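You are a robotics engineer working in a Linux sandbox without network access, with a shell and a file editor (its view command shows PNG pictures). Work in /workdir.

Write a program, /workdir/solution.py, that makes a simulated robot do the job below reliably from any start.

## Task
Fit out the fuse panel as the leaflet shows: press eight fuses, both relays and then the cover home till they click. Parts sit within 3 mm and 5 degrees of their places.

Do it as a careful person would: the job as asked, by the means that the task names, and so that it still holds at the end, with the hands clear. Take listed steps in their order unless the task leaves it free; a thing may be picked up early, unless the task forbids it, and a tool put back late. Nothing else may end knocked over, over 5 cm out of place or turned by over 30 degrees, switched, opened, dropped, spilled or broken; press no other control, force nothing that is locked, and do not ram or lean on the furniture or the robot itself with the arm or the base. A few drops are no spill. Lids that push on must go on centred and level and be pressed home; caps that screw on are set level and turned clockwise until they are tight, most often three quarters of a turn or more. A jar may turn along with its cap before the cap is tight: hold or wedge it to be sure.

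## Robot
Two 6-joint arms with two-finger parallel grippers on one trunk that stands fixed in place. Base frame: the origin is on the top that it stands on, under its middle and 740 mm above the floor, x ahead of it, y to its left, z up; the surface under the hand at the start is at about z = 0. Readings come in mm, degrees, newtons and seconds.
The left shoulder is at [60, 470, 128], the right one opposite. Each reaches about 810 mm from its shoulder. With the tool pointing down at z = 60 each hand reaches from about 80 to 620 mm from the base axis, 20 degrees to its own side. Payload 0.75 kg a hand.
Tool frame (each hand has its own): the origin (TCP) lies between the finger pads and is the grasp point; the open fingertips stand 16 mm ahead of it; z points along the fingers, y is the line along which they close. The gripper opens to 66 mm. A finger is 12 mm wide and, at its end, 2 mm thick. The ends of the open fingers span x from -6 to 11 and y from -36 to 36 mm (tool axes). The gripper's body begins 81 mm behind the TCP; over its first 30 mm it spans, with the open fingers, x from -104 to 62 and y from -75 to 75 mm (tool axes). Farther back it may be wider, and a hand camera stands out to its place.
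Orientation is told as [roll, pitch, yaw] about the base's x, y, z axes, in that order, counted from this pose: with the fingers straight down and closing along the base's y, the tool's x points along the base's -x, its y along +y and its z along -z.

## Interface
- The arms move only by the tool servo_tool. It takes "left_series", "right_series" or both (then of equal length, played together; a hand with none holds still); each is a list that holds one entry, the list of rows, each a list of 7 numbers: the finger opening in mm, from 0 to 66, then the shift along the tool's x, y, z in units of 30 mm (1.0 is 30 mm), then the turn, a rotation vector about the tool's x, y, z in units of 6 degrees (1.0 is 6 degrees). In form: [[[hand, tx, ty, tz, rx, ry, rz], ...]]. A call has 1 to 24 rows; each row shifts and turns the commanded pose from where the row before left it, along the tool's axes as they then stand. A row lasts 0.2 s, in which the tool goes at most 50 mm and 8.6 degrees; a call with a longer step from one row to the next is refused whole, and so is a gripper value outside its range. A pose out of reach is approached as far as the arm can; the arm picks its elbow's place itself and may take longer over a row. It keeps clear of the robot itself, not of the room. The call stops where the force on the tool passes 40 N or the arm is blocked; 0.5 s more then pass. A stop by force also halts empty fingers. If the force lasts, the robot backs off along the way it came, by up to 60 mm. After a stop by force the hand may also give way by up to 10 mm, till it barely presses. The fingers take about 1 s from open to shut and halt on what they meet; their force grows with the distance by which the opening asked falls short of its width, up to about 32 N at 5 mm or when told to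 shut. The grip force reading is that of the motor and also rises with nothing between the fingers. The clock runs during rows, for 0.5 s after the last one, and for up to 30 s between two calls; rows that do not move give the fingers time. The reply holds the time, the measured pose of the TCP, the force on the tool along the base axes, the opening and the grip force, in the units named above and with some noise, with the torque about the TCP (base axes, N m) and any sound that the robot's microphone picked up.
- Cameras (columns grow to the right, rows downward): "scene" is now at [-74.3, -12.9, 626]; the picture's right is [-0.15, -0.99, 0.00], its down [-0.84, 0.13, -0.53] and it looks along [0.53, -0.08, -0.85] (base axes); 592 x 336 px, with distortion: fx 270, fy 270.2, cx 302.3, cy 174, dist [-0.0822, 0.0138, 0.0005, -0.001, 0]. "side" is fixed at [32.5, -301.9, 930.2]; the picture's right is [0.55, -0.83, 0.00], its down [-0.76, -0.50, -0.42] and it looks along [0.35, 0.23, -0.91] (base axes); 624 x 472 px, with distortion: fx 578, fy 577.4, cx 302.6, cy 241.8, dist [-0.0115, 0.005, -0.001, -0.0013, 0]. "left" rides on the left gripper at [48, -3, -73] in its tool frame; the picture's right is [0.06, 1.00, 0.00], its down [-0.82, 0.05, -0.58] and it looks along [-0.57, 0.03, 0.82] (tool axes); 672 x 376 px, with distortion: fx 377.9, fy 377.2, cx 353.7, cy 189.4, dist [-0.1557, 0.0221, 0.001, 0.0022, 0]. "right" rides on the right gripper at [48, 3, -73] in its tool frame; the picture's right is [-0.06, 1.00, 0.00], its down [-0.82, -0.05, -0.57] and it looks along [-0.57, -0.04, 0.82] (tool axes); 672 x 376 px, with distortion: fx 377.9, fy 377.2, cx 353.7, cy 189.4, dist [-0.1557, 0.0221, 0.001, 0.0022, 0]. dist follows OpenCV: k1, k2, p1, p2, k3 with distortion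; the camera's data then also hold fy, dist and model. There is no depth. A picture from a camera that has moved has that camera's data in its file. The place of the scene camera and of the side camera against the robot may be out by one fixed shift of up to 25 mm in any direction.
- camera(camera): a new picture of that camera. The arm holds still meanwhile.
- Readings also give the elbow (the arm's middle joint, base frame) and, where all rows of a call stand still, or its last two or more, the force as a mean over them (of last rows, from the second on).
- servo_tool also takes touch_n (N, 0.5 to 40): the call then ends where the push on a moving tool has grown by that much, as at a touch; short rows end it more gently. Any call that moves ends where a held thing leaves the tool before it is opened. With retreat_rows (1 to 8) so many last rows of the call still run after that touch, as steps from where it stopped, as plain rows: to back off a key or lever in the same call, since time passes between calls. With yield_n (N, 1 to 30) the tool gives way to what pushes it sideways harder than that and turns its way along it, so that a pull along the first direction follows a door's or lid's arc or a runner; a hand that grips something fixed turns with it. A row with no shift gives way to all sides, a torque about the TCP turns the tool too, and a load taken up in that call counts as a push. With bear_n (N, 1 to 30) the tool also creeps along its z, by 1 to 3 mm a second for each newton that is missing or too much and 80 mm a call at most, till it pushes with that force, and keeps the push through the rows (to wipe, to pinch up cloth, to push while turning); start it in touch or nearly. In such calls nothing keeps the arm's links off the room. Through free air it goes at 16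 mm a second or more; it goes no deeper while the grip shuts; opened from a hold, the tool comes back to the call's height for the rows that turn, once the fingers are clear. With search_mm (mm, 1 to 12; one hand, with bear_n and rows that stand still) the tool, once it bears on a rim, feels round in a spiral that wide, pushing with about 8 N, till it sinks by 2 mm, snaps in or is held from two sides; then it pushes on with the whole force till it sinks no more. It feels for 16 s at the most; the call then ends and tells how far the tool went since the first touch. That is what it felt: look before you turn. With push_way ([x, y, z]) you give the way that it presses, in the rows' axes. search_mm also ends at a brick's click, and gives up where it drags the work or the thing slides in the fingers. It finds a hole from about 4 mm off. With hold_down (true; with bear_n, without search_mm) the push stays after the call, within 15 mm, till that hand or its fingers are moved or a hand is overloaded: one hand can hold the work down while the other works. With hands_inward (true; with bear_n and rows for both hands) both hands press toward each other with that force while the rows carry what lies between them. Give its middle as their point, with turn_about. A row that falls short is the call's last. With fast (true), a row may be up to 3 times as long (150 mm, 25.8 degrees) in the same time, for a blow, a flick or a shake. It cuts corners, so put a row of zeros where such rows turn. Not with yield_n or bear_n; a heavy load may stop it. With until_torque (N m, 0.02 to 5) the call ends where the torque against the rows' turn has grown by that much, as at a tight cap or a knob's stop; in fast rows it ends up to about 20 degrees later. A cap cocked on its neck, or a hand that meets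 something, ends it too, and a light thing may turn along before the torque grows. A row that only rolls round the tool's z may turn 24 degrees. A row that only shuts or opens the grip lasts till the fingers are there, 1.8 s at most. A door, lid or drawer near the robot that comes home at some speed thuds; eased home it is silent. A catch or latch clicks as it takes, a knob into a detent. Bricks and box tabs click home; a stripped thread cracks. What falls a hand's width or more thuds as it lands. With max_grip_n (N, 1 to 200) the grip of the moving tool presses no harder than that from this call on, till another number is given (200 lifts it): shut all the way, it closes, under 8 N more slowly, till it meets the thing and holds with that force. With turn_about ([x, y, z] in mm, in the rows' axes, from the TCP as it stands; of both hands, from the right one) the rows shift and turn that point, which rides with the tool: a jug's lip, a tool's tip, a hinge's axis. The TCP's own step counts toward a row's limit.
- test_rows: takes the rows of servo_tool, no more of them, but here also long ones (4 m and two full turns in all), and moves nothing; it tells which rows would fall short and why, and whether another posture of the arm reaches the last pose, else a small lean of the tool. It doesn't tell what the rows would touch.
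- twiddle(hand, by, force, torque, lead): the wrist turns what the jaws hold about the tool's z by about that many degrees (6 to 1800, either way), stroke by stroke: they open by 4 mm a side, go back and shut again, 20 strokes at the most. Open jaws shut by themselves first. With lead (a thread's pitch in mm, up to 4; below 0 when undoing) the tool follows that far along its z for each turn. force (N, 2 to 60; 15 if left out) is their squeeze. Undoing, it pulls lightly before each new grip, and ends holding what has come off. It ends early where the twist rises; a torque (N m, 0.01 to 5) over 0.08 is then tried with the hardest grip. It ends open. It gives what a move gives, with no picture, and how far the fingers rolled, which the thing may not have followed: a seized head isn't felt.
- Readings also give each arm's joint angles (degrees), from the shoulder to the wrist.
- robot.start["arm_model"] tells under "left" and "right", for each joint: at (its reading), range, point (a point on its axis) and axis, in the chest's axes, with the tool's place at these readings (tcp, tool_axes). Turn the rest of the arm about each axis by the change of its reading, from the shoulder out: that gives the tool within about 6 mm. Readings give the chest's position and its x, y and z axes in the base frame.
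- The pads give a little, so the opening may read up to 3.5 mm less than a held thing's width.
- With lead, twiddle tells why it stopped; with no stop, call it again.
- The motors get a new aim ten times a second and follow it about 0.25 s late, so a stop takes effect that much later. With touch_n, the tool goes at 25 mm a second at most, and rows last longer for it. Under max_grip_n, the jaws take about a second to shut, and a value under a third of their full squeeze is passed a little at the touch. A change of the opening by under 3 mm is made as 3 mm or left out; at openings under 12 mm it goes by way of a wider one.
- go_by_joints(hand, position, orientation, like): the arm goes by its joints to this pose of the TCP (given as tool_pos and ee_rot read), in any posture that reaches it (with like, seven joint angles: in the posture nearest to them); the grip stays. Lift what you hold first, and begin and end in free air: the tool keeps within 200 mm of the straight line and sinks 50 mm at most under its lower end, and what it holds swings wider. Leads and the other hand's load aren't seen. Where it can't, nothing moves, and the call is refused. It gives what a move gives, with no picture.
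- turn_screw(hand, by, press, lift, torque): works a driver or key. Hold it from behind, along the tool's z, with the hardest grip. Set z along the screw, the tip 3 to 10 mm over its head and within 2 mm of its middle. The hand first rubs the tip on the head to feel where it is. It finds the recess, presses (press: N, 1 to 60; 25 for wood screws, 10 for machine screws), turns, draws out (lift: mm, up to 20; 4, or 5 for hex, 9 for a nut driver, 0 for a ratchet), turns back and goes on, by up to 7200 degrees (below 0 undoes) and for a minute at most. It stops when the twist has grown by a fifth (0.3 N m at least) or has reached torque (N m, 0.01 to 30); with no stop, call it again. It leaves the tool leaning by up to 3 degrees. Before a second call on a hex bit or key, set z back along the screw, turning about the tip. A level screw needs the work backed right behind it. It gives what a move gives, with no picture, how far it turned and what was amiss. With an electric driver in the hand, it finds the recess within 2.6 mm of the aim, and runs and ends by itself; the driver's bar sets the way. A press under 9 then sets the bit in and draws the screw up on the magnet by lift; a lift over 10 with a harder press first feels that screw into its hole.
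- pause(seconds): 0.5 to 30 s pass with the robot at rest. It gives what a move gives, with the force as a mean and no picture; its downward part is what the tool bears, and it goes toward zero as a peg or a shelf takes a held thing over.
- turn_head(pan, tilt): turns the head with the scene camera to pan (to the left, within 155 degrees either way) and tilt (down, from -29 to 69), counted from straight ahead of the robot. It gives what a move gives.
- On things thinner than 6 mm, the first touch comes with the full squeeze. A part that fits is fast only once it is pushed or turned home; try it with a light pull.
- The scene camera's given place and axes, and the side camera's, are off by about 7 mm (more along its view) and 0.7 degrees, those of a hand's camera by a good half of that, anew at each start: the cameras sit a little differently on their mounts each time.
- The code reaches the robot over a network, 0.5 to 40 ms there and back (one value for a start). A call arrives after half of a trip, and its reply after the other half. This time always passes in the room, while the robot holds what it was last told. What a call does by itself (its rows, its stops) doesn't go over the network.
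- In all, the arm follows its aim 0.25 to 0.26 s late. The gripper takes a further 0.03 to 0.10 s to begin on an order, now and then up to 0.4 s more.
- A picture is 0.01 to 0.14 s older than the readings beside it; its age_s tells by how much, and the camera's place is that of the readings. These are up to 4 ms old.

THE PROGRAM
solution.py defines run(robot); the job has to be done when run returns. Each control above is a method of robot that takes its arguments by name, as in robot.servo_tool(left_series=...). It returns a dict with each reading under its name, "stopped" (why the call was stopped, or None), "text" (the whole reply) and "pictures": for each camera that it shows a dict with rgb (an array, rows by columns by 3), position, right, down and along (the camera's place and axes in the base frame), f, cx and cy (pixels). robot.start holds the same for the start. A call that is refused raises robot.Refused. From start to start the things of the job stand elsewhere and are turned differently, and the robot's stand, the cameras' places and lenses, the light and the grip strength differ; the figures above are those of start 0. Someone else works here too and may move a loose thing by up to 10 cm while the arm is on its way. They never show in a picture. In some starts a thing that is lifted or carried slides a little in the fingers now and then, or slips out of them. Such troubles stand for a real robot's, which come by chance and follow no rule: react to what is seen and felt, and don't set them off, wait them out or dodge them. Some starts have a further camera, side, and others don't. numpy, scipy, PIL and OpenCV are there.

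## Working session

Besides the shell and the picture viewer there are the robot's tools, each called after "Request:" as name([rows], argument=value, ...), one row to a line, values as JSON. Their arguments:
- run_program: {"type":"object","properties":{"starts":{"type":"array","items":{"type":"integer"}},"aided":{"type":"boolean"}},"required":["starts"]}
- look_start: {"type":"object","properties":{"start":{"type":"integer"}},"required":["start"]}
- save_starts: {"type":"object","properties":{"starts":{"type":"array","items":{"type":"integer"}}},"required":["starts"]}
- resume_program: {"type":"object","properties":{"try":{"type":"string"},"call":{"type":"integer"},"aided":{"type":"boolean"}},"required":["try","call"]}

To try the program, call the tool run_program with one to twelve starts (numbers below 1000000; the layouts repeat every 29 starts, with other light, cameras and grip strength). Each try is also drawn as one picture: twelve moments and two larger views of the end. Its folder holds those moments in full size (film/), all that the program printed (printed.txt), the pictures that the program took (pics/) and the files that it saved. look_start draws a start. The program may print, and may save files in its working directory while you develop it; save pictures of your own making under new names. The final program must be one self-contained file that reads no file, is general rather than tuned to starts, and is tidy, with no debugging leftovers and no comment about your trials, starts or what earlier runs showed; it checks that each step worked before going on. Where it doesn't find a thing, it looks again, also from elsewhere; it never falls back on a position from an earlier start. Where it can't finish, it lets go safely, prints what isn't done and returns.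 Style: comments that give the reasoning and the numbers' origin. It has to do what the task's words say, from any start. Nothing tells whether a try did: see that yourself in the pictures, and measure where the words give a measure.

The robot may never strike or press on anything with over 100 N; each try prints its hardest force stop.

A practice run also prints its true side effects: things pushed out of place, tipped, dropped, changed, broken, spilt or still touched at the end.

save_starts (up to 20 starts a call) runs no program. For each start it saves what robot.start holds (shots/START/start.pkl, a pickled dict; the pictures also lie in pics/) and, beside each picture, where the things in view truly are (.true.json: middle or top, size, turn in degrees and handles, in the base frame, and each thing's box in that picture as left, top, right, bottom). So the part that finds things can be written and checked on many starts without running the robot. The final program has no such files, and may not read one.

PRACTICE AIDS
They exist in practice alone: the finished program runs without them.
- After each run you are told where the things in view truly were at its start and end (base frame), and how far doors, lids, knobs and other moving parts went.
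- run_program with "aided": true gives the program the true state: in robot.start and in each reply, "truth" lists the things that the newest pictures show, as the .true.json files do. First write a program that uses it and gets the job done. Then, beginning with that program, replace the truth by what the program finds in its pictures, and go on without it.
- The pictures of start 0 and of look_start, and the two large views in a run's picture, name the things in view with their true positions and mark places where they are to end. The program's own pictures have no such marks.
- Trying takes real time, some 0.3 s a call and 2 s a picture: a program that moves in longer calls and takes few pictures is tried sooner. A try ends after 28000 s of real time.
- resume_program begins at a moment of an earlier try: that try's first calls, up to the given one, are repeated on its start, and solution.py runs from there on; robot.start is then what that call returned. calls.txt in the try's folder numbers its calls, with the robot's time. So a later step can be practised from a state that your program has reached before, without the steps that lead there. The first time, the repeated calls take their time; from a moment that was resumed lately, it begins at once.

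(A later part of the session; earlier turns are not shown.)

```bash
cd /workdir && cat src/g_room.py src/h_plan.py src/i_ready.py
```

```text
# ---------------------------------------------------------------- the things, and room for the hand

def skin(box, spacing):
    """Points on the faces of a box."""
    axes = [np.linspace(low, high, 2 + int((high - low) / spacing)) for low, high in box]
    points = np.array(np.meshgrid(*axes)).reshape(3, -1).T
    return points[(points[..., None] == np.array(box)).any((1, 2))]


class Shape:
    """A part's own frame starts in the middle of its head: x runs to the pins, y along its width."""

    def __init__(self, boxes, length, pins, head, seated):
        self.head = corners_of(((0, 0), (-head[0], head[0]), (-head[1], head[1])))  # what stands out on the head's face
        self.pins = pins  # y of a pin's middle, half its width, and z of its outer face
        self.solids, self.seated = [corners_of(box) for box in boxes], seated  # seated: the head's height at home
        self.body = np.c_[np.min(boxes, axis=(0, 2)), np.max(boxes, axis=(0, 2))]
        self.whole = np.array([(0, length), *self.body[1:]])
        self.middle, self.half = self.body.mean(1), np.ptp(self.body, axis=1) / 2
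        self.take_gap = 2 * self.half[1] + 14  # the opening with which the hand comes down on it
        reach = pins[0] + pins[1]
        self.points = np.vstack([skin(self.body, 5), skin(((self.body[0, 1], length), (-reach, reach), (-pins[2], pins[2])), 4)])


# Sizes from outlines in close pictures; the fuse is the standard blade type, with a rim on its head.
# A relay's head bears a white label.
FUSE = Shape([((0, 2.2), (-9.55, 9.55), (-2.46, 2.46)), ((2.2, 12.1), (-9.27, 9.27), (-2.42, 2.42))],
             length=18.8, pins=(4.6, 2.6, 0.3), head=(9.7, 2.65), seated=49.4)
RELAY = Shape([((0, 22), (-11, 11), (-7.12, 7.12)), ((22, 24.2), (-10.97, 10.97), (-7.5, 7.5))],
              length=31.0, pins=(3.95, 1.55, 4.0), head=(8.07, 4.63), seated=61.3)

TABLE = grid((-290, 350), (-460, 340), 20, 0).reshape(-1, 3)  # where the job's things may lie
LEVELS = 0, 10, 18, 28, 40  # the table, the board, the holder, the panel's tier and its plate
HOLDER = ((-115, 115), (-45, 45), (0, 18))
COVER = ((-98, 98), (-55, 55), (0, 42))
COVER_HANDLE = ((-21.7, 21.7), (-5.8, 5.8), (42, 56))
HANDLE_TOP = COVER_HANDLE[2][1]
LEAFLET_FACE = pose(rot(Y * 28 * DEG))
LEAFLET = ((0, 170), (-210, 210), (0, 301))  # its face, and all that lies behind it


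def shape_of(name):
    return RELAY if name == "relay" else FUSE


class Part:
    def __init__(self, name, p):
        self.name, self.pose = name, p
        self.shape = shape_of(name)
        self.home = False

    @property
    def middle(self):
        return apply(self.pose, self.shape.middle)


# The rest of the hand, measured like FINGER: rails, camera, the motor that stands out behind, and the wrist.
HAND_BODY = np.vstack([skin(box, 19) for box in (
    ((-26, 26), (-76, 76), (-118, -86)), ((40, 70), (-18, 18), (-115, -86)), ((-140, -80), (-27, 27), (-168, -112)),
    ((-108, 58), (-30, 30), (-130, -97)), ((-50, 35), (-36, 36), (-250, -130)))])


def hand_skin(gap):
    """Points on the hand, and the room that each needs: the farther from the tips, the less sure it is."""
    depths = vec(0, 2, 4, 7, 10, 14, 18, 23, 29, 36, 44, 53, 63, 74, 85)
    x0, x1, inner, outer = (np.interp(depths, FINGER[:, 0], column) for column in FINGER.T[1:])
    fingers = [np.c_[x0 + share * (x1 - x0), way * (gap / 2 + y), -depths]
               for share in (0, 0.33, 0.67, 1) for y in (inner, outer) for way in (-1, 1)]
    points = np.vstack(fingers + [HAND_BODY])
    return points, 0.7 - 0.045 * points[:, 2]


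def distances(points, blocks):
    """From each point to the nearest of some (pose, box) blocks; below 0 inside one."""
    frames = np.array([p for p, _ in blocks], np.float32)
    boxes = np.array([box for _, box in blocks], np.float32)
    local = (np.float32(points) - frames[:, None, :3, 3]) @ frames[:, :3, :3]
    beyond = np.maximum(boxes[:, None, :, 0] - local, local - boxes[:, None, :, 1])
    return (norm(np.maximum(beyond, 0)) + np.minimum(beyond.max(-1), 0)).min(0)


def hidden(eye, points, blocks):
    """Whether one of the blocks stands between the eye and each point."""
    frames, boxes = np.array([p for p, _ in blocks]), np.array([box for _, box in blocks])
    start = (eye - frames[:, None, :3, 3]) @ frames[:, :3, :3]
    way = (points - eye) @ frames[:, :3, :3] + 1e-9
    a, b = (boxes[:, None, :, 0] - start) / way, (boxes[:, None, :, 1] - start) / way
    return (np.maximum(np.minimum(a, b).max(-1), 0) < np.minimum(np.maximum(a, b).min(-1), 1)).any(0)


class Room:
    """What stands on the table, in the panel's frame."""

    def __init__(self, panel):
        self.robot_base = inv(panel)
        self.parts = []
        self.holder = self.cover = None
        self.duds = []  # places where something looked like a part but was none
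        self.awkward = []  # places where a part was laid down but could then not be taken
        self.last_seen = {}  # by name: where to look first for a thing that has gone missing
        self.leaflet = flat_pose(140, 0, 0)  # the middle of its foot; till it is measured, keep well clear

    def surroundings(self):
        """What stands round the work, as (pose, box) blocks."""
        here = np.eye(4)
        blocks = [(self.robot_base, ((-55, 55), (-55, 55), (0, 130))), (self.robot_base, ((-40, 40), (-40, 40), (0, 700)))]
        blocks += [(self.robot_base, ((-60, 165), (y - 110, y + 110), (0, 70))) for y in (-470, 470)]  # the arms' feet
        blocks += [(self.leaflet @ LEAFLET_FACE, LEAFLET), (here, ((372, 470), (-900, 900), (0, 900)))]  # and the wall
        blocks += [(here, ((57, 75), (y - 8, y + 8), (0, 28))) for y in (-30, 30)]  # the panel's two terminal posts
        # Other work stands on both sides. Left: a tray of parts, a food mill and its leaflet. Right: a cake on a slate.
        boxes = [((-120, 140), (316, 460), (0, 50)), ((-120, 175), (362, 900), (0, 135)), ((175, 372), (385, 900), (0, 270)),
                 ((-155, -25), (-575, -346), (0, 9)), ((-127, -53), (-550, -370), (0, 70)), ((-260, 372), (-900, -575), (0, 70))]
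        return blocks + [(here, box) for box in boxes]

    def tops(self):
        """The panel's three steps and the holder: what a part may lie on."""
        blocks = [(np.eye(4), ((-x, x), (-y, y), (0, z))) for (x, y), z in ((BOARD, 10), (TIER, 28), (PLATE, PLATE_TOP))]
        return blocks + [(self.holder, HOLDER)] * (self.holder is not None)

    def top_under(self, point):
        return max([0] + [box[2][1] for p, box in self.tops() if within(apply(inv(p), point), 0, (box[0][1], box[1][1]))])

    def props(self):
        """What a part may lean on."""
        return self.tops() + [(part.pose, part.shape.body) for part in self.parts if part.home]

    def fixtures(self):
        spares = self.holder, ((-105, 105), (-32, 32), (0, 29))  # spare fuses stand 10 mm out of its slots
        return self.surroundings() + self.tops() + [spares] * (self.holder is not None)

    def blocks(self, without=None):
        blocks = self.fixtures() + [(part.pose, part.shape.whole) for part in self.parts if part is not without]
        if self.cover is not None and without is not COVER:
            blocks += [(self.cover, COVER), (self.cover, COVER_HANDLE)]
        return blocks

    def clearance(self, arm, hand, gap, without=None, load=np.zeros((0, 3))):
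        """Room to spare round the hand, the forearm and `load` (points in the hand's frame)."""
        points, needs = hand_skin(gap)
        wrist, elbow = apply(hand, (0, 0, -216)), apply(arm.base, arm.chain.elbow(arm.joints_for(hand)))
        body = apply(hand, points)
        table = (body[:, 2] - needs)[points[:, 2] < -20].min()
        points = np.vstack([body, np.linspace(wrist, elbow, 9), apply(hand, load)])
        needs = np.r_[needs, np.full(9, 45), np.zeros(len(load))]
        return min(table + 3, (distances(points, self.blocks(without)) - needs).min())

    def table_colour(self, view):
        """The colour of the bare table in a view; None if too little of it shows."""
        bare = TABLE[(distances(TABLE, self.blocks()) > 8) & ~hidden(view.pose[:3, 3], TABLE + Z, self.blocks())]
        pixels = view.project(bare)
        pixels = pixels[view.shows(pixels)]
        return np.percentile(read_at(view.rgb, pixels[None])[0], 60, axis=0) + 1 if len(pixels) > 8 else None

    def lacks(self, name):
        if name == "cover":
            return self.cover is None
        return sum(part.name == name for part in self.parts) < sum(socket[0] == name for socket in SOCKETS)

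    def loose(self, name):
        return [part for part in self.parts if part.name == name and not part.home]

    def lose(self, thing, place, why):
        """Strike off a part or the cover, to be looked for round that place; returns the setback."""
        if thing is COVER:
            self.cover, self.last_seen["cover"] = None, place
        else:
            self.parts.remove(thing)
            self.last_seen[thing.name] = place
        return Setback(why)

    def allows(self, arm, hand, gap, without=None, margin=4 * DEG):
        """Whether the arm can come straight down onto this pose."""
        return (all(arm.chain.margin(arm.joints_for(shifted(hand, Z * up))) > margin for up in (0, 60))
                and all(self.clearance(arm, shifted(hand, Z * up), gap, without) > 0 for up in (0, 25, 60, 100)))

# ---------------------------------------------------------------- planning

HOVER = 1.2  # tips that rub on the table drag the hand aside when they shut
TRAVEL_HEIGHT = 115.0  # tips over the cover, the cake and the seated relays, with the arm's sag to spare


def raised(arm, hand, height):
    """Joint values up a vertical line to that height, as far as the arm can follow it."""
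    path = [arm.joints_for(hand)]
    least = min(DEG, arm.chain.margin(path[0]) - DEG)  # a joint that is at its stop already may stay there
    for up in np.arange(20, height - hand[2, 3] + 20, 20):
        q = arm.joints_for(shifted(hand, Z * up))
        if arm.chain.margin(q) < least or np.abs(q - path[-1]).max() > 30 * DEG:
            break
        path.append(q)
    return path


def spaced(corners):
    """Joint values along straight ways between the corners, so close that no part of the arm jumps 40 mm."""
    levers = vec(650, 600, 450, 200, 230, 150)
    return np.vstack([np.linspace(a, b, 2 + int(norm((b - a) * levers) / 30))[1:] for a, b in zip(corners, corners[1:])])


def travel(arm, room, goal, gap=None):
    """Rise, swing across by the joints, and come down to `goal`."""
    height = TRAVEL_HEIGHT - min([0, *(arm.load @ goal[2, :3])])
    up, down = raised(arm, arm.hand_at(arm.aim), height), raised(arm, goal, height)[::-1]
    ends = np.array([up[-1], down[0]])
    least = min(DEG, min(map(arm.chain.margin, ends)) - DEG)
    for wanted in (22, 8):
        # Where the straight swing would graze something, the shoulder first lifts and the elbow draws in;
        # near the robot's mast the waist turns outward as well.
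        for out, (lift, tuck) in product((0, 15), ((0, 0), (7, 0), (14, 14), (15, 0), (25, 15), (35, 35), (25, -5), (48, 38))):
            vias = ends + vec(out * np.sign(arm.chain.shoulder[1]), -lift, tuck, 0, 0, 0) * DEG
            if min(map(arm.chain.margin, vias)) < least:
                continue
            path = spaced([ends[0], *vias, ends[1]])
            # The ends may have to be near something; the room that is asked for grows with the way from them.
            from_end = 25 * np.minimum(np.arange(len(path)), np.arange(len(path))[::-1])
            if all(room.clearance(arm, arm.hand_at(q), OPEN, arm.held, arm.load) > min(wanted, 0.2 * way)
                   for q, way in zip(path, from_end) if way > 25):
                arm.play(up[1:])
                arm.play([ends[0], *(vias if lift else []), ends[1], *down], gap)
                return
    raise Setback("no free way for the arm")


def upright_grip(shape, tilt):
    """The hand in a lying part's frame, leaning back over its head by `tilt`, camera side down.

    Turned by a right angle, the part stands upright with the camera looking down on its head. The
    lower corner of the tips sits just over the table; the other one stays clear of the plate.
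    """
    corner = vec(0.8 if shape is FUSE else 6.0, 0, max(HOVER - shape.half[2], -3.5))
    return pose(pointing_down(0, -tilt), corner + TIP_HALF * vec(np.cos(tilt), 0, np.sin(tilt)))


def seat_of(shape, x, y):
    """A part's pose in its socket, with the side that lay on top toward the robot."""
    return pose(np.column_stack([-Z, -Y, -X]), (x, y, shape.seated))


def opening(width, slack):
    return min(width + 2 * slack, OPEN)


def free_spots(room, part):
    """Places with open table round them, the nearest to the panel first: the model is best there."""
    spots = grid((-250, 150), (-330, 250), 20, 8).reshape(-1, 3)
    spots = spots[distances(spots, room.blocks(part)) > 26]
    for place in room.awkward:
        spots = spots[norm(spots - place) > 30]
    return spots[np.argsort(norm(spots))] * vec(1, 1, 0)


def takeable(arm, room, part, lying, grip, margin):
    """Whether the hand fits there, with nothing between its low camera and the part's head."""
    if not room.allows(arm, lying @ grip, part.shape.take_gap, part, margin):
        return False
    sight = np.linspace((lying @ grip @ inv(arm.tips))[:3, 3], lying[:3, 3], 15)
    return distances(sight, room.blocks(part)).min() > 13


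def open_places(room, part):
    """Yield poses, flat on the table and turned every way, in which a part would lie free."""
    for spot in free_spots(room, part):
        for heading in np.arange(0, 360, 15) * DEG:
            yield flat_pose(*spot[:2], heading, part.shape.half[2]) @ pose(place=-part.shape.middle)


def stagings(arm, room, part, grip):
    """Yield poses, flat on the table, from which the arm can take the part with that upright grip."""
    # The part never lands exactly as planned, so the take must also work a little off.
    offs = [np.zeros(6)] + [vec(3 * a, 3 * b, 0, 0, 0, 6 * DEG * c) for a, b, c in product((-1, 1), repeat=3)]
    for margin in (14 * DEG, 7 * DEG):
        for lying in open_places(room, part):
            if all(takeable(arm, room, part, nudged(lying, off), grip, margin) for off in offs):
                yield lying


def fetch_grips(part):
    """Ways to pinch a part as it lies, the surest first: (hand, opening)."""
    shape, axes = part.shape, part.pose[:3, :3]
    corners = apply(part.pose, corners_of(shape.whole))
    flat = abs(axes[2, 2]) > 0.8
    options = []
    for axis, cost in ((1, 0), (0, 3), (2, 5)):  # across its width, end to end, across its thickness
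        if abs(axes[2, axis]) > 0.72:
            continue
        square = np.arctan2(axes[1, axis], axes[0, axis])
        for skew in (0, 12, -12, 24, -24, 36, -36):
            across = rot(Z * (square + skew * DEG)) @ X
            extent = corners @ across
            centre = part.middle + across * ((extent.max() + extent.min()) / 2 - part.middle @ across)
            lowest = max(corners[:, 2].min() + HOVER, centre[2] - 5)
            for side in (-90, 90):
                for lean in vec(0, 15, -15, 30, -30, 45, -45) * DEG:
                    turned = pointing_down(square + (skew + side) * DEG, lean)
                    for rise in np.arange(0, corners[:, 2].max() - lowest - 3.5, 4):
                        hand = pose(turned, (*centre[:2], lowest + rise + TIP_HALF * abs(np.sin(lean))))
                        for slack, tight in ((6, 0), (3.5, 2), (2, 4)):
                            options.append((cost + abs(skew) / 3 + abs(lean) * 3 * flat + rise / 3 + tight,
                                            hand, opening(np.ptp(extent), slack)))
    options.sort(key=lambda option: option[0])
    return [option[1:] for option in options]


def laid_down(shape, hand, held, lying):
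    """The hand's pose that lays a held part as nearly as it can in the pose `lying`.

    The hand only swings about its closing line, till its camera or its motor nears the table:
    a part topples the rest of the way.
    """
    line = hand[:3, 1]
    lean = np.arctan2(np.cross(-Z, hand[:3, 2]) @ line, -hand[2, 2])
    flat = [np.arctan2(np.cross(up, Z) @ line, up[2]) for up in (held[:3, 2], -held[:3, 2])]
    possible = np.clip(flat, -48 * DEG - lean, 32 * DEG - lean)
    swing = rot(line * possible[np.abs(possible - flat).argmin()])
    turn = rot(Z * (yaw_of(lying) - yaw_of(swing @ held[:3, :3]))) @ swing
    move = pose(turn, apply(lying, shape.middle) - turn @ apply(held, shape.middle))
    ends = np.vstack([apply(move @ held, corners_of(shape.whole)), apply(move @ hand, TIP_HALF * np.array([X, -X]))])
    return shifted(move @ hand, Z * (0.5 - ends[:, 2].min()))


def vantages(arm, room, target, distance, leans=(35, 22, 48, 8, -6), stride=15):
    """Hand poses in reach, well over the table, from which the camera looks straight at a point."""
    for lean in vec(*leans) * DEG:  # at 35 degrees the camera looks straight down
        for yaw in np.arange(0, 360, stride) * DEG:
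            camera = pose(pointing_down(yaw, lean)) @ inv(arm.tips)
            hand = pose(pointing_down(yaw, lean), target - camera[:3, 2] * distance - camera[:3, 3])
            if arm.chain.margin(arm.joints_for(hand)) > 5 * DEG and room.clearance(arm, hand, OPEN) > 15:
                yield hand


def look_from(arm, room, hand):
    travel(arm, room, hand, OPEN)
    arm.rest()
    return arm.look()


def watch(arm, room, target, distance, unlike=()):
    """Take a picture of a point, as steeply as may be and 30 degrees from each of the views `unlike`."""
    others = [(target - view.pose[:3, 3]) / norm(target - view.pose[:3, 3]) for view in unlike]
    options = []
    for reach in (distance, 1.4 * distance):
        for hand in vantages(arm, room, target, reach):
            camera = hand @ inv(arm.tips)
            apart = np.arccos(np.clip(max([0.87] + [camera[:3, 2] @ other for other in others]), -1, 1))
            ring = target + np.vstack([np.eye(3), -np.eye(3)[:2]]) * vec(10, 10, 3)
            options.append((4 * camera[2, 2] - 5 * apart + 0.3 * np.abs(arm.joints_for(hand) - arm.q).max() + 2 * reach / distance
                            + hidden(camera[:3, 3], ring, room.fixtures()).sum(), hand))
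    return look_from(arm, room, min(options, key=lambda option: option[0])[1]) if options else None

# ---------------------------------------------------------------- getting an arm ready

def park(arm, room):
    """Take the hand up and out to its own side, ahead of its shoulder."""
    place = arm.chain.shoulder * vec(0, 1, 0) + vec(290, 0, 270)
    hand = arm.hand_at(arm.chain.joints(pose(pointing_down(), place)))
    if norm(hand[:3, 3] - arm.hand[:3, 3]) > 50:
        travel(arm, room, hand, OPEN)


def calibrate(arm, room):
    """Fit the arm's model to views of the panel from postures as unlike as possible; measure the tips."""
    hands = [hand for distance in (220, 280) for hand in vantages(arm, room, Z * PLATE_TOP, distance)]
    blank = arm.framed(arm.robot.start["pictures"][arm.side], OPEN)
    words = np.c_[WORDS[:, :2], np.full(len(WORDS), PLATE_TOP)]
    # The first view is aimed with the roughest model, so it should show the labels with room round them.
    shown = np.array([[np.min([blank.shows(blank.project(words + off, hand @ inv(arm.tips)))
                               for off in reach * np.array([X, -X, Y, -Y])], axis=0).sum() for reach in (11, 25)]
                      for hand in hands])
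    joints = np.array([arm.joints_for(hand) for hand in hands]) * vec(3, 3, 3, 1, 1, 0.5)
    novelty = np.full(len(hands), 9.0)
    for _ in range(14):
        if len(arm.sightings) >= 6:
            break
        merit = novelty * (shown[:, 0] >= min(10, shown[:, 0].max() - 2)) if arm.sightings else shown.sum(1) * np.minimum(novelty, 1)
        choice = merit.argmax()
        novelty = np.minimum(novelty, norm(joints - joints[choice]))
        view = look_from(arm, room, hands[choice])
        agree = fit_camera(view, (10, 3 * DEG), (True, True, False, False)) if arm.sightings else 0
        if agree < 8:
            view.pose = arm.camera_at(arm.q)
            agree = lock_on(view) - 4
        if agree >= 8:
            arm.learn(view)
    if len(arm.sightings) < 4:
        raise Setback("the panel's labels were not seen clearly")
    # The tips show against bare table, which is all round the panel; a few views make sure of it.
    side = np.sign(arm.chain.shoulder[1])
    for count, (x, y) in enumerate([(-170, 120), (-190, 20), (-140, 210), (120, 160), (-170, -80), (120, 60)]):
        view = watch(arm, room, vec(x, side * y, 0), 260)
        if count >= 1 and view and arm.find_tips(view):
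            return
    raise Setback("the fingertips were not seen clearly")
```

```bash
cd /workdir && cat src/k_locate.py src/l_fixtures.py src/n_choose.py src/n_fallen.py
```

```text
# ---------------------------------------------------------------- how a part lies

# Heading, pitch and roll in degrees: a part rests on one of its faces, or leans about one of its edges.
RESTING = [(heading, *tip) for heading in range(0, 180, 3) for tip in ((0, 0), (90, 0), (0, 90))]
LEANING = [(heading, *tip) for heading in range(0, 180, 5) for angle in (-65, -52, -40, -28, -16, 16, 28, 40, 52, 65)
           for tip in ((angle, 0), (0, angle))]


def match_turns(name, view, centre, axes):
    """Slide the outline of the part's body, turned in each of many ways, over the picture's edges.

    Returns for each turn how well it fits at best (0 to 1), and the pixel of its middle there.
    """
    half, reach = shape_of(name).half, 60 + int(20 * view.focal[0] / norm(centre - view.pose[:3, 3]))
    middle = view.project(centre).round()
    window = middle + grid((-reach, reach), (-reach, reach), 1, 0)[..., :2]
    _, image, floor, _ = body_layer(name, view)
    patch = read_at(image, window)
    if name == "relay":  # in the shade its edges are faint, but as large a share of the light
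        patch = -0.5 * np.log(np.maximum(1.1 - patch, 0.02))
    slope = -np.stack(np.gradient(cv2.GaussianBlur(patch, (0, 0), 0.9) - cv2.GaussianBlur(patch, (0, 0), 3)), -1)
    ways = np.arange(24) * 15 * DEG
    facing = np.maximum(slope @ np.array([np.cos(ways), np.sin(ways)]) / (norm(slope)[..., None] + 1e-9), 0) ** 6
    maps = np.moveaxis(facing, -1, 0) * norm(slope) / (norm(slope) + 0.15 * floor) * read_at(view.clear, window)
    either = maps + np.roll(maps, 12, axis=0)  # edges between faces, and a relay's against deep shade, go either way
    maps = np.float32([np.maximum(maps, either * (0.7 if name == "relay" else 0)), either]).ravel()

    # A box shows six edges between a face that is seen and one that is not, and three between seen faces.
    seen = np.sign((view.pose[:3, 3] - centre) @ axes + 1e-9) * half
    ends = np.array([[seen * np.roll((end, *sides), k) for end in (-1, 1)] for sides in ((1, -1), (-1, 1), (1, 1)) for k in range(3)])
    ends = view.project(centre + np.einsum("nij,eknj->neki", axes, ends)) - middle
    along = ends[:, :, 1] - ends[:, :, 0]
    normal = along[..., ::-1] * vec(1, -1)
    normal *= np.sign((normal * ends.sum(2)).sum(-1))[..., None]
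    which = np.round(np.arctan2(normal[..., 1], normal[..., 0]) / (15 * DEG)).astype(int) % 24 + np.repeat((0, 0, 24), 3)
    points = (ends[:, :, :1] + along[:, :, None] * np.linspace(0.1, 0.9, 6)[:, None]).round().astype(int) + reach
    size = 2 * reach + 1
    index = (which[..., None] * size + points[..., 0]) * size + points[..., 1]
    slides = grid((-15, 15), (-15, 15), 1, 0)[..., :2].reshape(-1, 2).astype(int)
    lengths = norm(along) * np.repeat((1, 1, 0.4), 3)
    weights = np.repeat(lengths / lengths.sum(1, keepdims=True) / 6, 6, axis=1)
    scores = np.array([weight @ maps[rows.reshape(-1, 1) + slides @ (size, 1)] for weight, rows in zip(weights, index)])
    return scores.max(1), view.project(centre) + slides[scores.argmax(1)]


def pin_contrast(shape, view, p):
    """How clearly two bright or dark pins, with a gap between, stand out of the part's foot."""
    middle, half, height = shape.pins
    side = np.sign(apply(inv(p), view.pose[:3, 3])[2])
    along = np.linspace(shape.body[0, 1] + 2, shape.whole[0, 1] - 1.2, 5)
    strips = apply(p, [[(x, y, side * height) for x in along] for y in (-middle - half - 1.6, -middle, 0, middle, middle + half + 1.6)])
    if not view.shows(view.project(strips.reshape(-1, 3))).all():
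        return 0.0
    level = view.sample(view.tone, strips).mean(1)
    steps = level[[1, 1, 3, 3]] - level[[0, 2, 2, 4]]
    typical = steps.mean(0)
    return max(np.sort(steps @ typical)[:2].mean() / (norm(typical) * np.sqrt(3) + 1e-6), 0) / level.mean()


def locate(name, sights, level, props):
    """A part's pose from close sights (view, rough middle), lying on that level among `props`.

    Returns the pose, how well its outline fits, and by how much the pins favour this way round.
    """
    shape, rough = shape_of(name), sights[0][1]
    turns = RESTING + LEANING * bool(distances(rough[None], props)[0] < shape.whole[0, 1] * 0.7 + 4)
    axes = Rotation.from_euler("ZYX", turns, degrees=True).as_matrix()
    matches = [match_turns(name, *sight, axes) for sight in sights]
    fit = np.mean([scores for scores, _ in matches], axis=0)
    merit = fit + 0.04 * (axes[:, 2, 2] > 0.999)  # nearly all parts lie flat
    options = []
    for _ in range(10):
        k = merit.argmax()
        for turned in (axes[k], axes[k] @ rot(Z * np.pi)):  # the body looks the same from both ends
            height = level - ((shape.points - shape.middle) @ turned[2]).min()
            # The views disagree by a mm or two, and more if the height is wrong; the steeper ones depend less on it.
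            points = np.array([view.hit(pixels[k], height) for (view, _), (_, pixels) in zip(sights, matches)])
            middle = np.average(points, axis=0, weights=[view.pose[2, 2] ** 8 + 1e-9 for view, _ in sights])
            p = pose(turned, middle - turned @ shape.middle)
            pins = sum(pin_contrast(shape, view, shifted(p, point - middle)) for (view, _), point in zip(sights, points))
            # It can neither be inside a prop nor lean on thin air, and a fuse stands on its blades only in a slot.
            apart = distances(apply(p, shape.points), props).min()
            on_blades = shape is FUSE and turned[2, 0] < -0.99 and not level
            odd = max(-apart - 1.5, (apart - 2.5) * (k >= len(RESTING)), 3 * on_blades, 0)
            doubt = 0.06 * min(odd, 3) + 0.02 * norm(points - points.mean(0)).mean()
            options.append((merit[k] + 0.3 * min(pins, 0.35) - doubt, p, fit[k], pins))
        merit[np.abs((axes * axes[k]).sum(1)).min(1) > np.cos(14 * DEG)] = -1
    _, best, quality, pins = max(options, key=lambda option: option[0])
    rival = max([0] + [other for _, p, fits, other in options if p[:3, 0] @ best[:3, 0] < 0.3 and fits > quality - 0.15])
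    return best if best[2, 2] >= 0 else best @ pose(rot(X * np.pi)), quality, pins - rival

# ---------------------------------------------------------------- the holder and the leaflet

# The holder's two rows of slots, five for fuses and one for a relay: middles and half sizes.
SLOTS = [((x, y), (3, 10)) for x in (-92, -56, -20, 16, 52) for y in (-21, 21)] + [((94, y), (7, 9)) for y in (-21, 21)]

# The leaflet's drawing "from above" is a dark rectangle on the white card.
DRAWING = apply(LEAFLET_FACE, corners_of(((0, 0), (-193.7, -56.2), (26, 110.5))))


def find_holder(views, room):
    """Lay all pictures flat at the height of its top, and slide a drawing of its slots over them."""
    def best_fit(frame, spans, step, yaws):
        half = np.full(2, 120.0) if np.ptp(yaws) > 1 else vec(120, 50)
        area = apply(frame, grid(*(spans + np.c_[-half, half]), step, HOLDER[2][1]))
        ink, count = 0, 1e-3
        for view in views:
            light = view.sample(cv2.GaussianBlur(view.rgb.mean(2), (0, 0), 0.7), area) + 8
            usable = view.sample(view.clear * ~painted(view, room.tops()[:3], 5), area) > 0.99
            light[~usable] = 8
            ground = cv2.morphologyEx(light, cv2.MORPH_CLOSE, np.ones((int(22 / step) | 1,) * 2))
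            ink, count = ink + np.clip(np.log(ground / light), 0, 0.6) * usable, count + usable
        stencil, fits = grid(*np.c_[-half, half], step, 0), []
        for yaw in yaws:
            drawing = np.float32(np.any([within(stencil @ rot(Z * yaw), *slot) for slot in SLOTS], axis=0))
            scores = cv2.matchTemplate(np.float32(ink / count), cv2.GaussianBlur(drawing, (0, 0), 1.5 / step), cv2.TM_CCOEFF_NORMED)
            place = spans[:, 0] + step * np.array(np.unravel_index(scores.argmax(), scores.shape))
            fits.append((scores.max(), frame @ flat_pose(*place, yaw)))
        return max(fits, key=lambda fit: fit[0])

    score, rough = best_fit(np.eye(4), np.c_[TABLE.min(0), TABLE.max(0)][:2], 2.5, np.arange(-90, 90, 2.5) * DEG)
    fits = [best_fit(rough @ flat_pose(0, 0, turn), np.tile((-14, 14), (2, 1)), 0.7, np.arange(-3, 3.1, 0.4) * DEG)
            for turn in (0, np.pi)]
    score, found = max(fits, key=lambda fit: fit[0])
    return found if score > 0.4 else None


def find_leaflet(views, guess):
    """The pose of the leaflet's foot, from its drawing; None if that is not seen near the guess."""
    layers = [(view, 1 - view.rgb[..., 2] / np.percentile(view.rgb[view.clear > 0][:, 2], 85), 0.1, [DRAWING]) for view in views]
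    ring = np.array([DRAWING.mean(0) + share * (corner + way * (other - corner) - DRAWING.mean(0)) for share in (0.85, 1.15)
                     for corner, other in zip(DRAWING[[0, 1, 3, 2]], DRAWING[[1, 3, 2, 0]]) for way in np.arange(0, 1, 0.1)])
    shifts = grid((-80, 80), (-80, 80), 4, 0).reshape(-1, 1, 3)
    scores = sum((view.sample(dark * view.clear, apply(guess, ring + shifts))
                  - 0.35 * view.sample(view.clear, apply(guess, ring + shifts))) @ np.repeat((1, -1), 40) for view, dark, *_ in layers)
    start = nudged(guess, np.r_[shifts[scores.argmax(), 0], 0, 0, 0])
    found, shares = fit_outline(layers, start, vec(10, 10, 0.5, 0.2 * DEG, 0.2 * DEG, 8 * DEG), (14, 10, 6, 3))
    return flat_pose(*found[:2, 3], yaw_of(found)) if max(shares) > 0.3 else None


def darkness(view):
    return 1.3 - cv2.GaussianBlur(view.tone.mean(2), (0, 0), 0.7)


def fit_cover(view, prior, doubt, walls=True, reaches=(10, 7, 4, 2)):
    """Fit the cover by its dark handle and by its walls, which are a little darker than the table.

    Returns the pose and the shares of the handle's and of the walls' outline that were found.
    """
    dark = darkness(view)
    layers = [(view, dark, 0.05, [corners_of(COVER_HANDLE)]), (view, dark, 0.025, [corners_of(COVER)])]
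    return fit_outline(layers[:1 + walls], prior, doubt, reaches)


def locate_cover(blob):
    """The cover's pose from a view of its handle, and how well the walls bear it out."""
    rim = blob.view.hit(blob.rim, HANDLE_TOP - 3)[:, :2]
    middle, (length, width), angle = cv2.minAreaRect(np.float32(rim))
    doubt = vec(4, 4, 0.5, 0.2 * DEG, 0.2 * DEG, 8 * DEG)
    rough, _ = fit_cover(blob.view, flat_pose(*middle, (angle + 90 * (width > length)) * DEG), doubt, walls=False)
    found, shares = fit_cover(blob.view, rough, doubt)
    return flat_pose(*found[:2, 3], yaw_of(found)), min(shares)

# ---------------------------------------------------------------- choosing grips

def fittings(arms, shape, seat):
    """The arms that can stand a part in that seat, each with its grip; the one with more play first.

    A steeper grip keeps the waist off its stop; beyond 50 degrees the camera would touch the table.
    """
    ways = []
    for arm in arms:
        options = []
        for tilt in vec(45, 47.5, 50) * DEG:
            grip = upright_grip(shape, tilt)
            margin = min(arm.chain.margin(arm.joints_for(shifted(seat @ grip, Z * up))) for up in (0, 40))
            options.append((min(margin, 5 * DEG) - 0.1 * tilt, margin, arm, grip))
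        ways.append(max(options, key=lambda option: option[0]))
    return [(arm, grip) for _, margin, arm, grip in sorted(ways, key=lambda way: -way[0]) if margin > 1.5 * DEG]


def lies_ready(arm, room, part, grip):
    """Whether the part lies flat and free, so that the arm can take it the way it must be held."""
    flat = part.pose[2, 2] > 0.995 and distances(apply(part.pose, part.shape.points) + Z * 5, room.blocks(part)).min() > 4
    return flat and takeable(arm, room, part, part.pose, grip, 3 * DEG)


def plan_fetch(arms, room, part, goals, flat):
    """The surest way to pinch a part and lay it in one of some poses: (arm, hand, opening, hand at the goal).

    With `flat`, only ways count that leave it tipped far enough to fall on its broad face.
    """
    for hand, gap in fetch_grips(part) if goals else ():
        if flat and abs((laid_down(part.shape, hand, part.pose, goals[0]) @ inv(hand) @ part.pose)[2, 2]) < 0.5:
            continue
        for arm in arms:
            if room.allows(arm, hand, gap, part):
                for lying in goals:
                    put = laid_down(part.shape, hand, part.pose, lying)
                    if room.allows(arm, put, gap, part):
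                        return arm, hand, gap, put
    return None


def plan_drag(arms, room, part):
    """A way to draw a part out of a corner under the shut fingertips: (arm, hand, shift)."""
    points, blocks = apply(part.pose, part.shape.points), room.blocks(part)
    on_top = part.middle + Z * (part.shape.half / (np.abs(part.pose[2, :3]) + 1e-6)).min()
    shifts = [rot(Z * way) @ X * length for way in np.arange(0, 360, 15) * DEG for length in (20, 35, 50)]
    now = distances(points + Z, blocks).min()
    shifts = [shift for shift in shifts
              if all(distances(points + Z + shift * share, blocks).min() > min(now, 2) - 0.7 for share in np.arange(0.1, 1.05, 0.1))]
    gain = [min(distances((on_top + shift + 10 * Z)[None], blocks)[0], 35) - 0.05 * norm(shift) for shift in shifts]
    for k in np.argsort(gain)[::-1][:12]:
        for slant in vec(0, 12, 24) * DEG:
            for way in np.arange(0, 360, 45 if slant else 360) * DEG:
                for yaw in np.arange(0, 360, 30) * DEG:
                    axes = rot(rot(Z * way) @ X * slant) @ pointing_down(yaw)
                    hand = pose(axes, on_top + Z * TIP_HALF * abs(axes[2, 0]))
                    for arm in arms:
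                        if all(room.allows(arm, shifted(hand, shifts[k] * share), 0, part) for share in (0, 1, 0.5)):
                            return arm, hand, shifts[k]
    return None


COVER_SEATS = [flat_pose(0, 0, way * 90 * DEG, 28) for way in (-1, 1)]  # round the plate, on the tier
COVER_GAP = 36.0


def plan_cover(arms, room, start, goals):
    """The most upright grip across the handle that gets the cover to one of some poses: (arm, grip, goal)."""
    for lean in vec(0, 12, -12, 24, 35, -24, 45) * DEG:
        for yaw in (0, np.pi):
            grip = pose(pointing_down(yaw, lean), Z * (COVER[2][1] + 2.5 + TIP_HALF * abs(np.sin(lean))))
            for arm in arms:
                if room.allows(arm, start @ grip, COVER_GAP, COVER):
                    for goal in goals:
                        if room.allows(arm, goal @ grip, COVER_GAP, COVER):
                            return arm, grip, goal
    return None

# ---------------------------------------------------------------- dark things that have fallen on the dark panel

def views_from_round(arms, room, target):
    """Five pictures of a point from 17 degrees over the level, from sides as unlike as may be."""
    options = [(arm, hand) for arm in arms for hand in vantages(arm, room, target, 280, (-38,))
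               if not hidden((hand @ inv(arm.tips))[:3, 3], target[None], room.surroundings())[0]]
    if len(options) < 5:
        return []
    ways = np.array([(hand @ inv(arm.tips))[:3, 2] for arm, hand in options])
    chosen, views = [0], []
    while len(chosen) < 5:
        chosen.append((ways @ ways[chosen].T).max(1).argmin())
    for arm, hand in (options[k] for k in sorted(chosen)):
        park_others(arms, arm, room)
        views.append(look_from(arm, room, hand))
    return views


def cells_round(point, heights):
    """A lattice, 3 mm apart, as far round a point as a falling thing bounces."""
    return np.stack([grid((-120, 120), (-120, 120), 3, z) for z in np.arange(*heights, 3)]) + point * vec(1, 1, 0)


def room_round(cells, blocks):
    return np.reshape([distances(layer.reshape(-1, 3), blocks) for layer in cells], cells.shape[:3])


def darkest_lump(views, cells, allowed, level):
    """The lump of allowed cells that is most surely darker than `level` (the table is 1) from every side."""
    sheet = np.vstack(cells)
    dark = sum(view.sample(np.clip(2.5 - 2 * view.tone.mean(2) / level, 0, 1) * view.clear, sheet) for view in views)
    seen = sum(view.sample(view.clear, sheet) for view in views)
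    score = ndimage.gaussian_filter((dark / (seen + 1)).reshape(allowed.shape) * allowed, 1)
    labels, _ = ndimage.label(score >= 0.85 * score.max())
    dbg('  lump', score.max(), cells.reshape(-1, 3)[score.argmax()])  #D
    return cells[labels == labels.flat[score.argmax()]]


def find_fallen_cover(arms, room, point):
    """The pose of a cover near that point, which may lie askew on other things; None if it is not there.

    From above its handle is as dark as the panel. But nothing else that high up is dark from every side.
    """
    TAG[0] = 'fallen'  #D
    views = views_from_round(arms, room, vec(*point[:2], 75))
    if not views:
        return None
    cells = cells_round(point, (30, 125))
    bar = darkest_lump(views, cells, room_round(cells, room.tops() + room.surroundings()) > 26, 0.53)  # over the relays
    along = np.linalg.eigh(np.cov(bar[:, :2].T, bias=True))[1][:, 1]
    rough = flat_pose(*bar.mean(0)[:2], np.arctan2(along[1], along[0]), bar.mean(0)[2])
    middle = np.mean(COVER_HANDLE, axis=1)
    layers = [(view, darkness(view), 0.05, [corners_of(COVER_HANDLE) - middle]) for view in views]
    found, shares = fit_outline(layers, rough, np.repeat((5, 15 * DEG), 3), (10, 7, 4, 3, 3))
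    dbg('  fallen', len(bar), rough[:3, 3], found[:3, 3], Rotation.from_matrix(found[:3, :3]).as_euler('xyz', degrees=True), np.round(shares, 2))  #D
    found = found @ pose(place=-middle)
    for l in [l for l in LOG if l['kind'] == 'pic'][-len(views):]: l['cover'] = found  #D
    if np.mean(shares) < 0.3:
        return None
    on_table = found[2, 3] < 4 and found[2, 2] > np.cos(5 * DEG)
    return flat_pose(*found[:2, 3], yaw_of(found)) if on_table else found


def find_fallen_relay(arms, room, point):
    """A relay on the plate or on the holder near that point, found by its black sides; None if there is none."""
    TAG[0] = 'fallen'  #D
    cells = cells_round(point, (22, 70))
    over = [(p, (x, y, (z[1] + 4, z[1] + 25))) for p, (x, y, z) in room.tops()[2:]]
    allowed = (room_round(cells, over) < 2) & (room_round(cells, room.props()) > 4)
    views = views_from_round(arms, room, cells[allowed].mean(0)) if allowed.any() else []
    for view in views:  # a seated relay is just as black
        view.clear *= ~painted(view, [(part.pose, part.shape.body) for part in room.parts if part.home], 2)
    for _ in range(2 if views else 0):
        middle = darkest_lump(views, cells, allowed, 0.27).mean(0)
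        found = examine(arms, room, "relay", middle, room.top_under(middle * vec(0.9, 0.95, 1)))
        if found and all(norm(found.middle - part.middle) > 10 for part in room.parts):
            return found
        allowed &= norm(cells - middle) > 12
    return None
```

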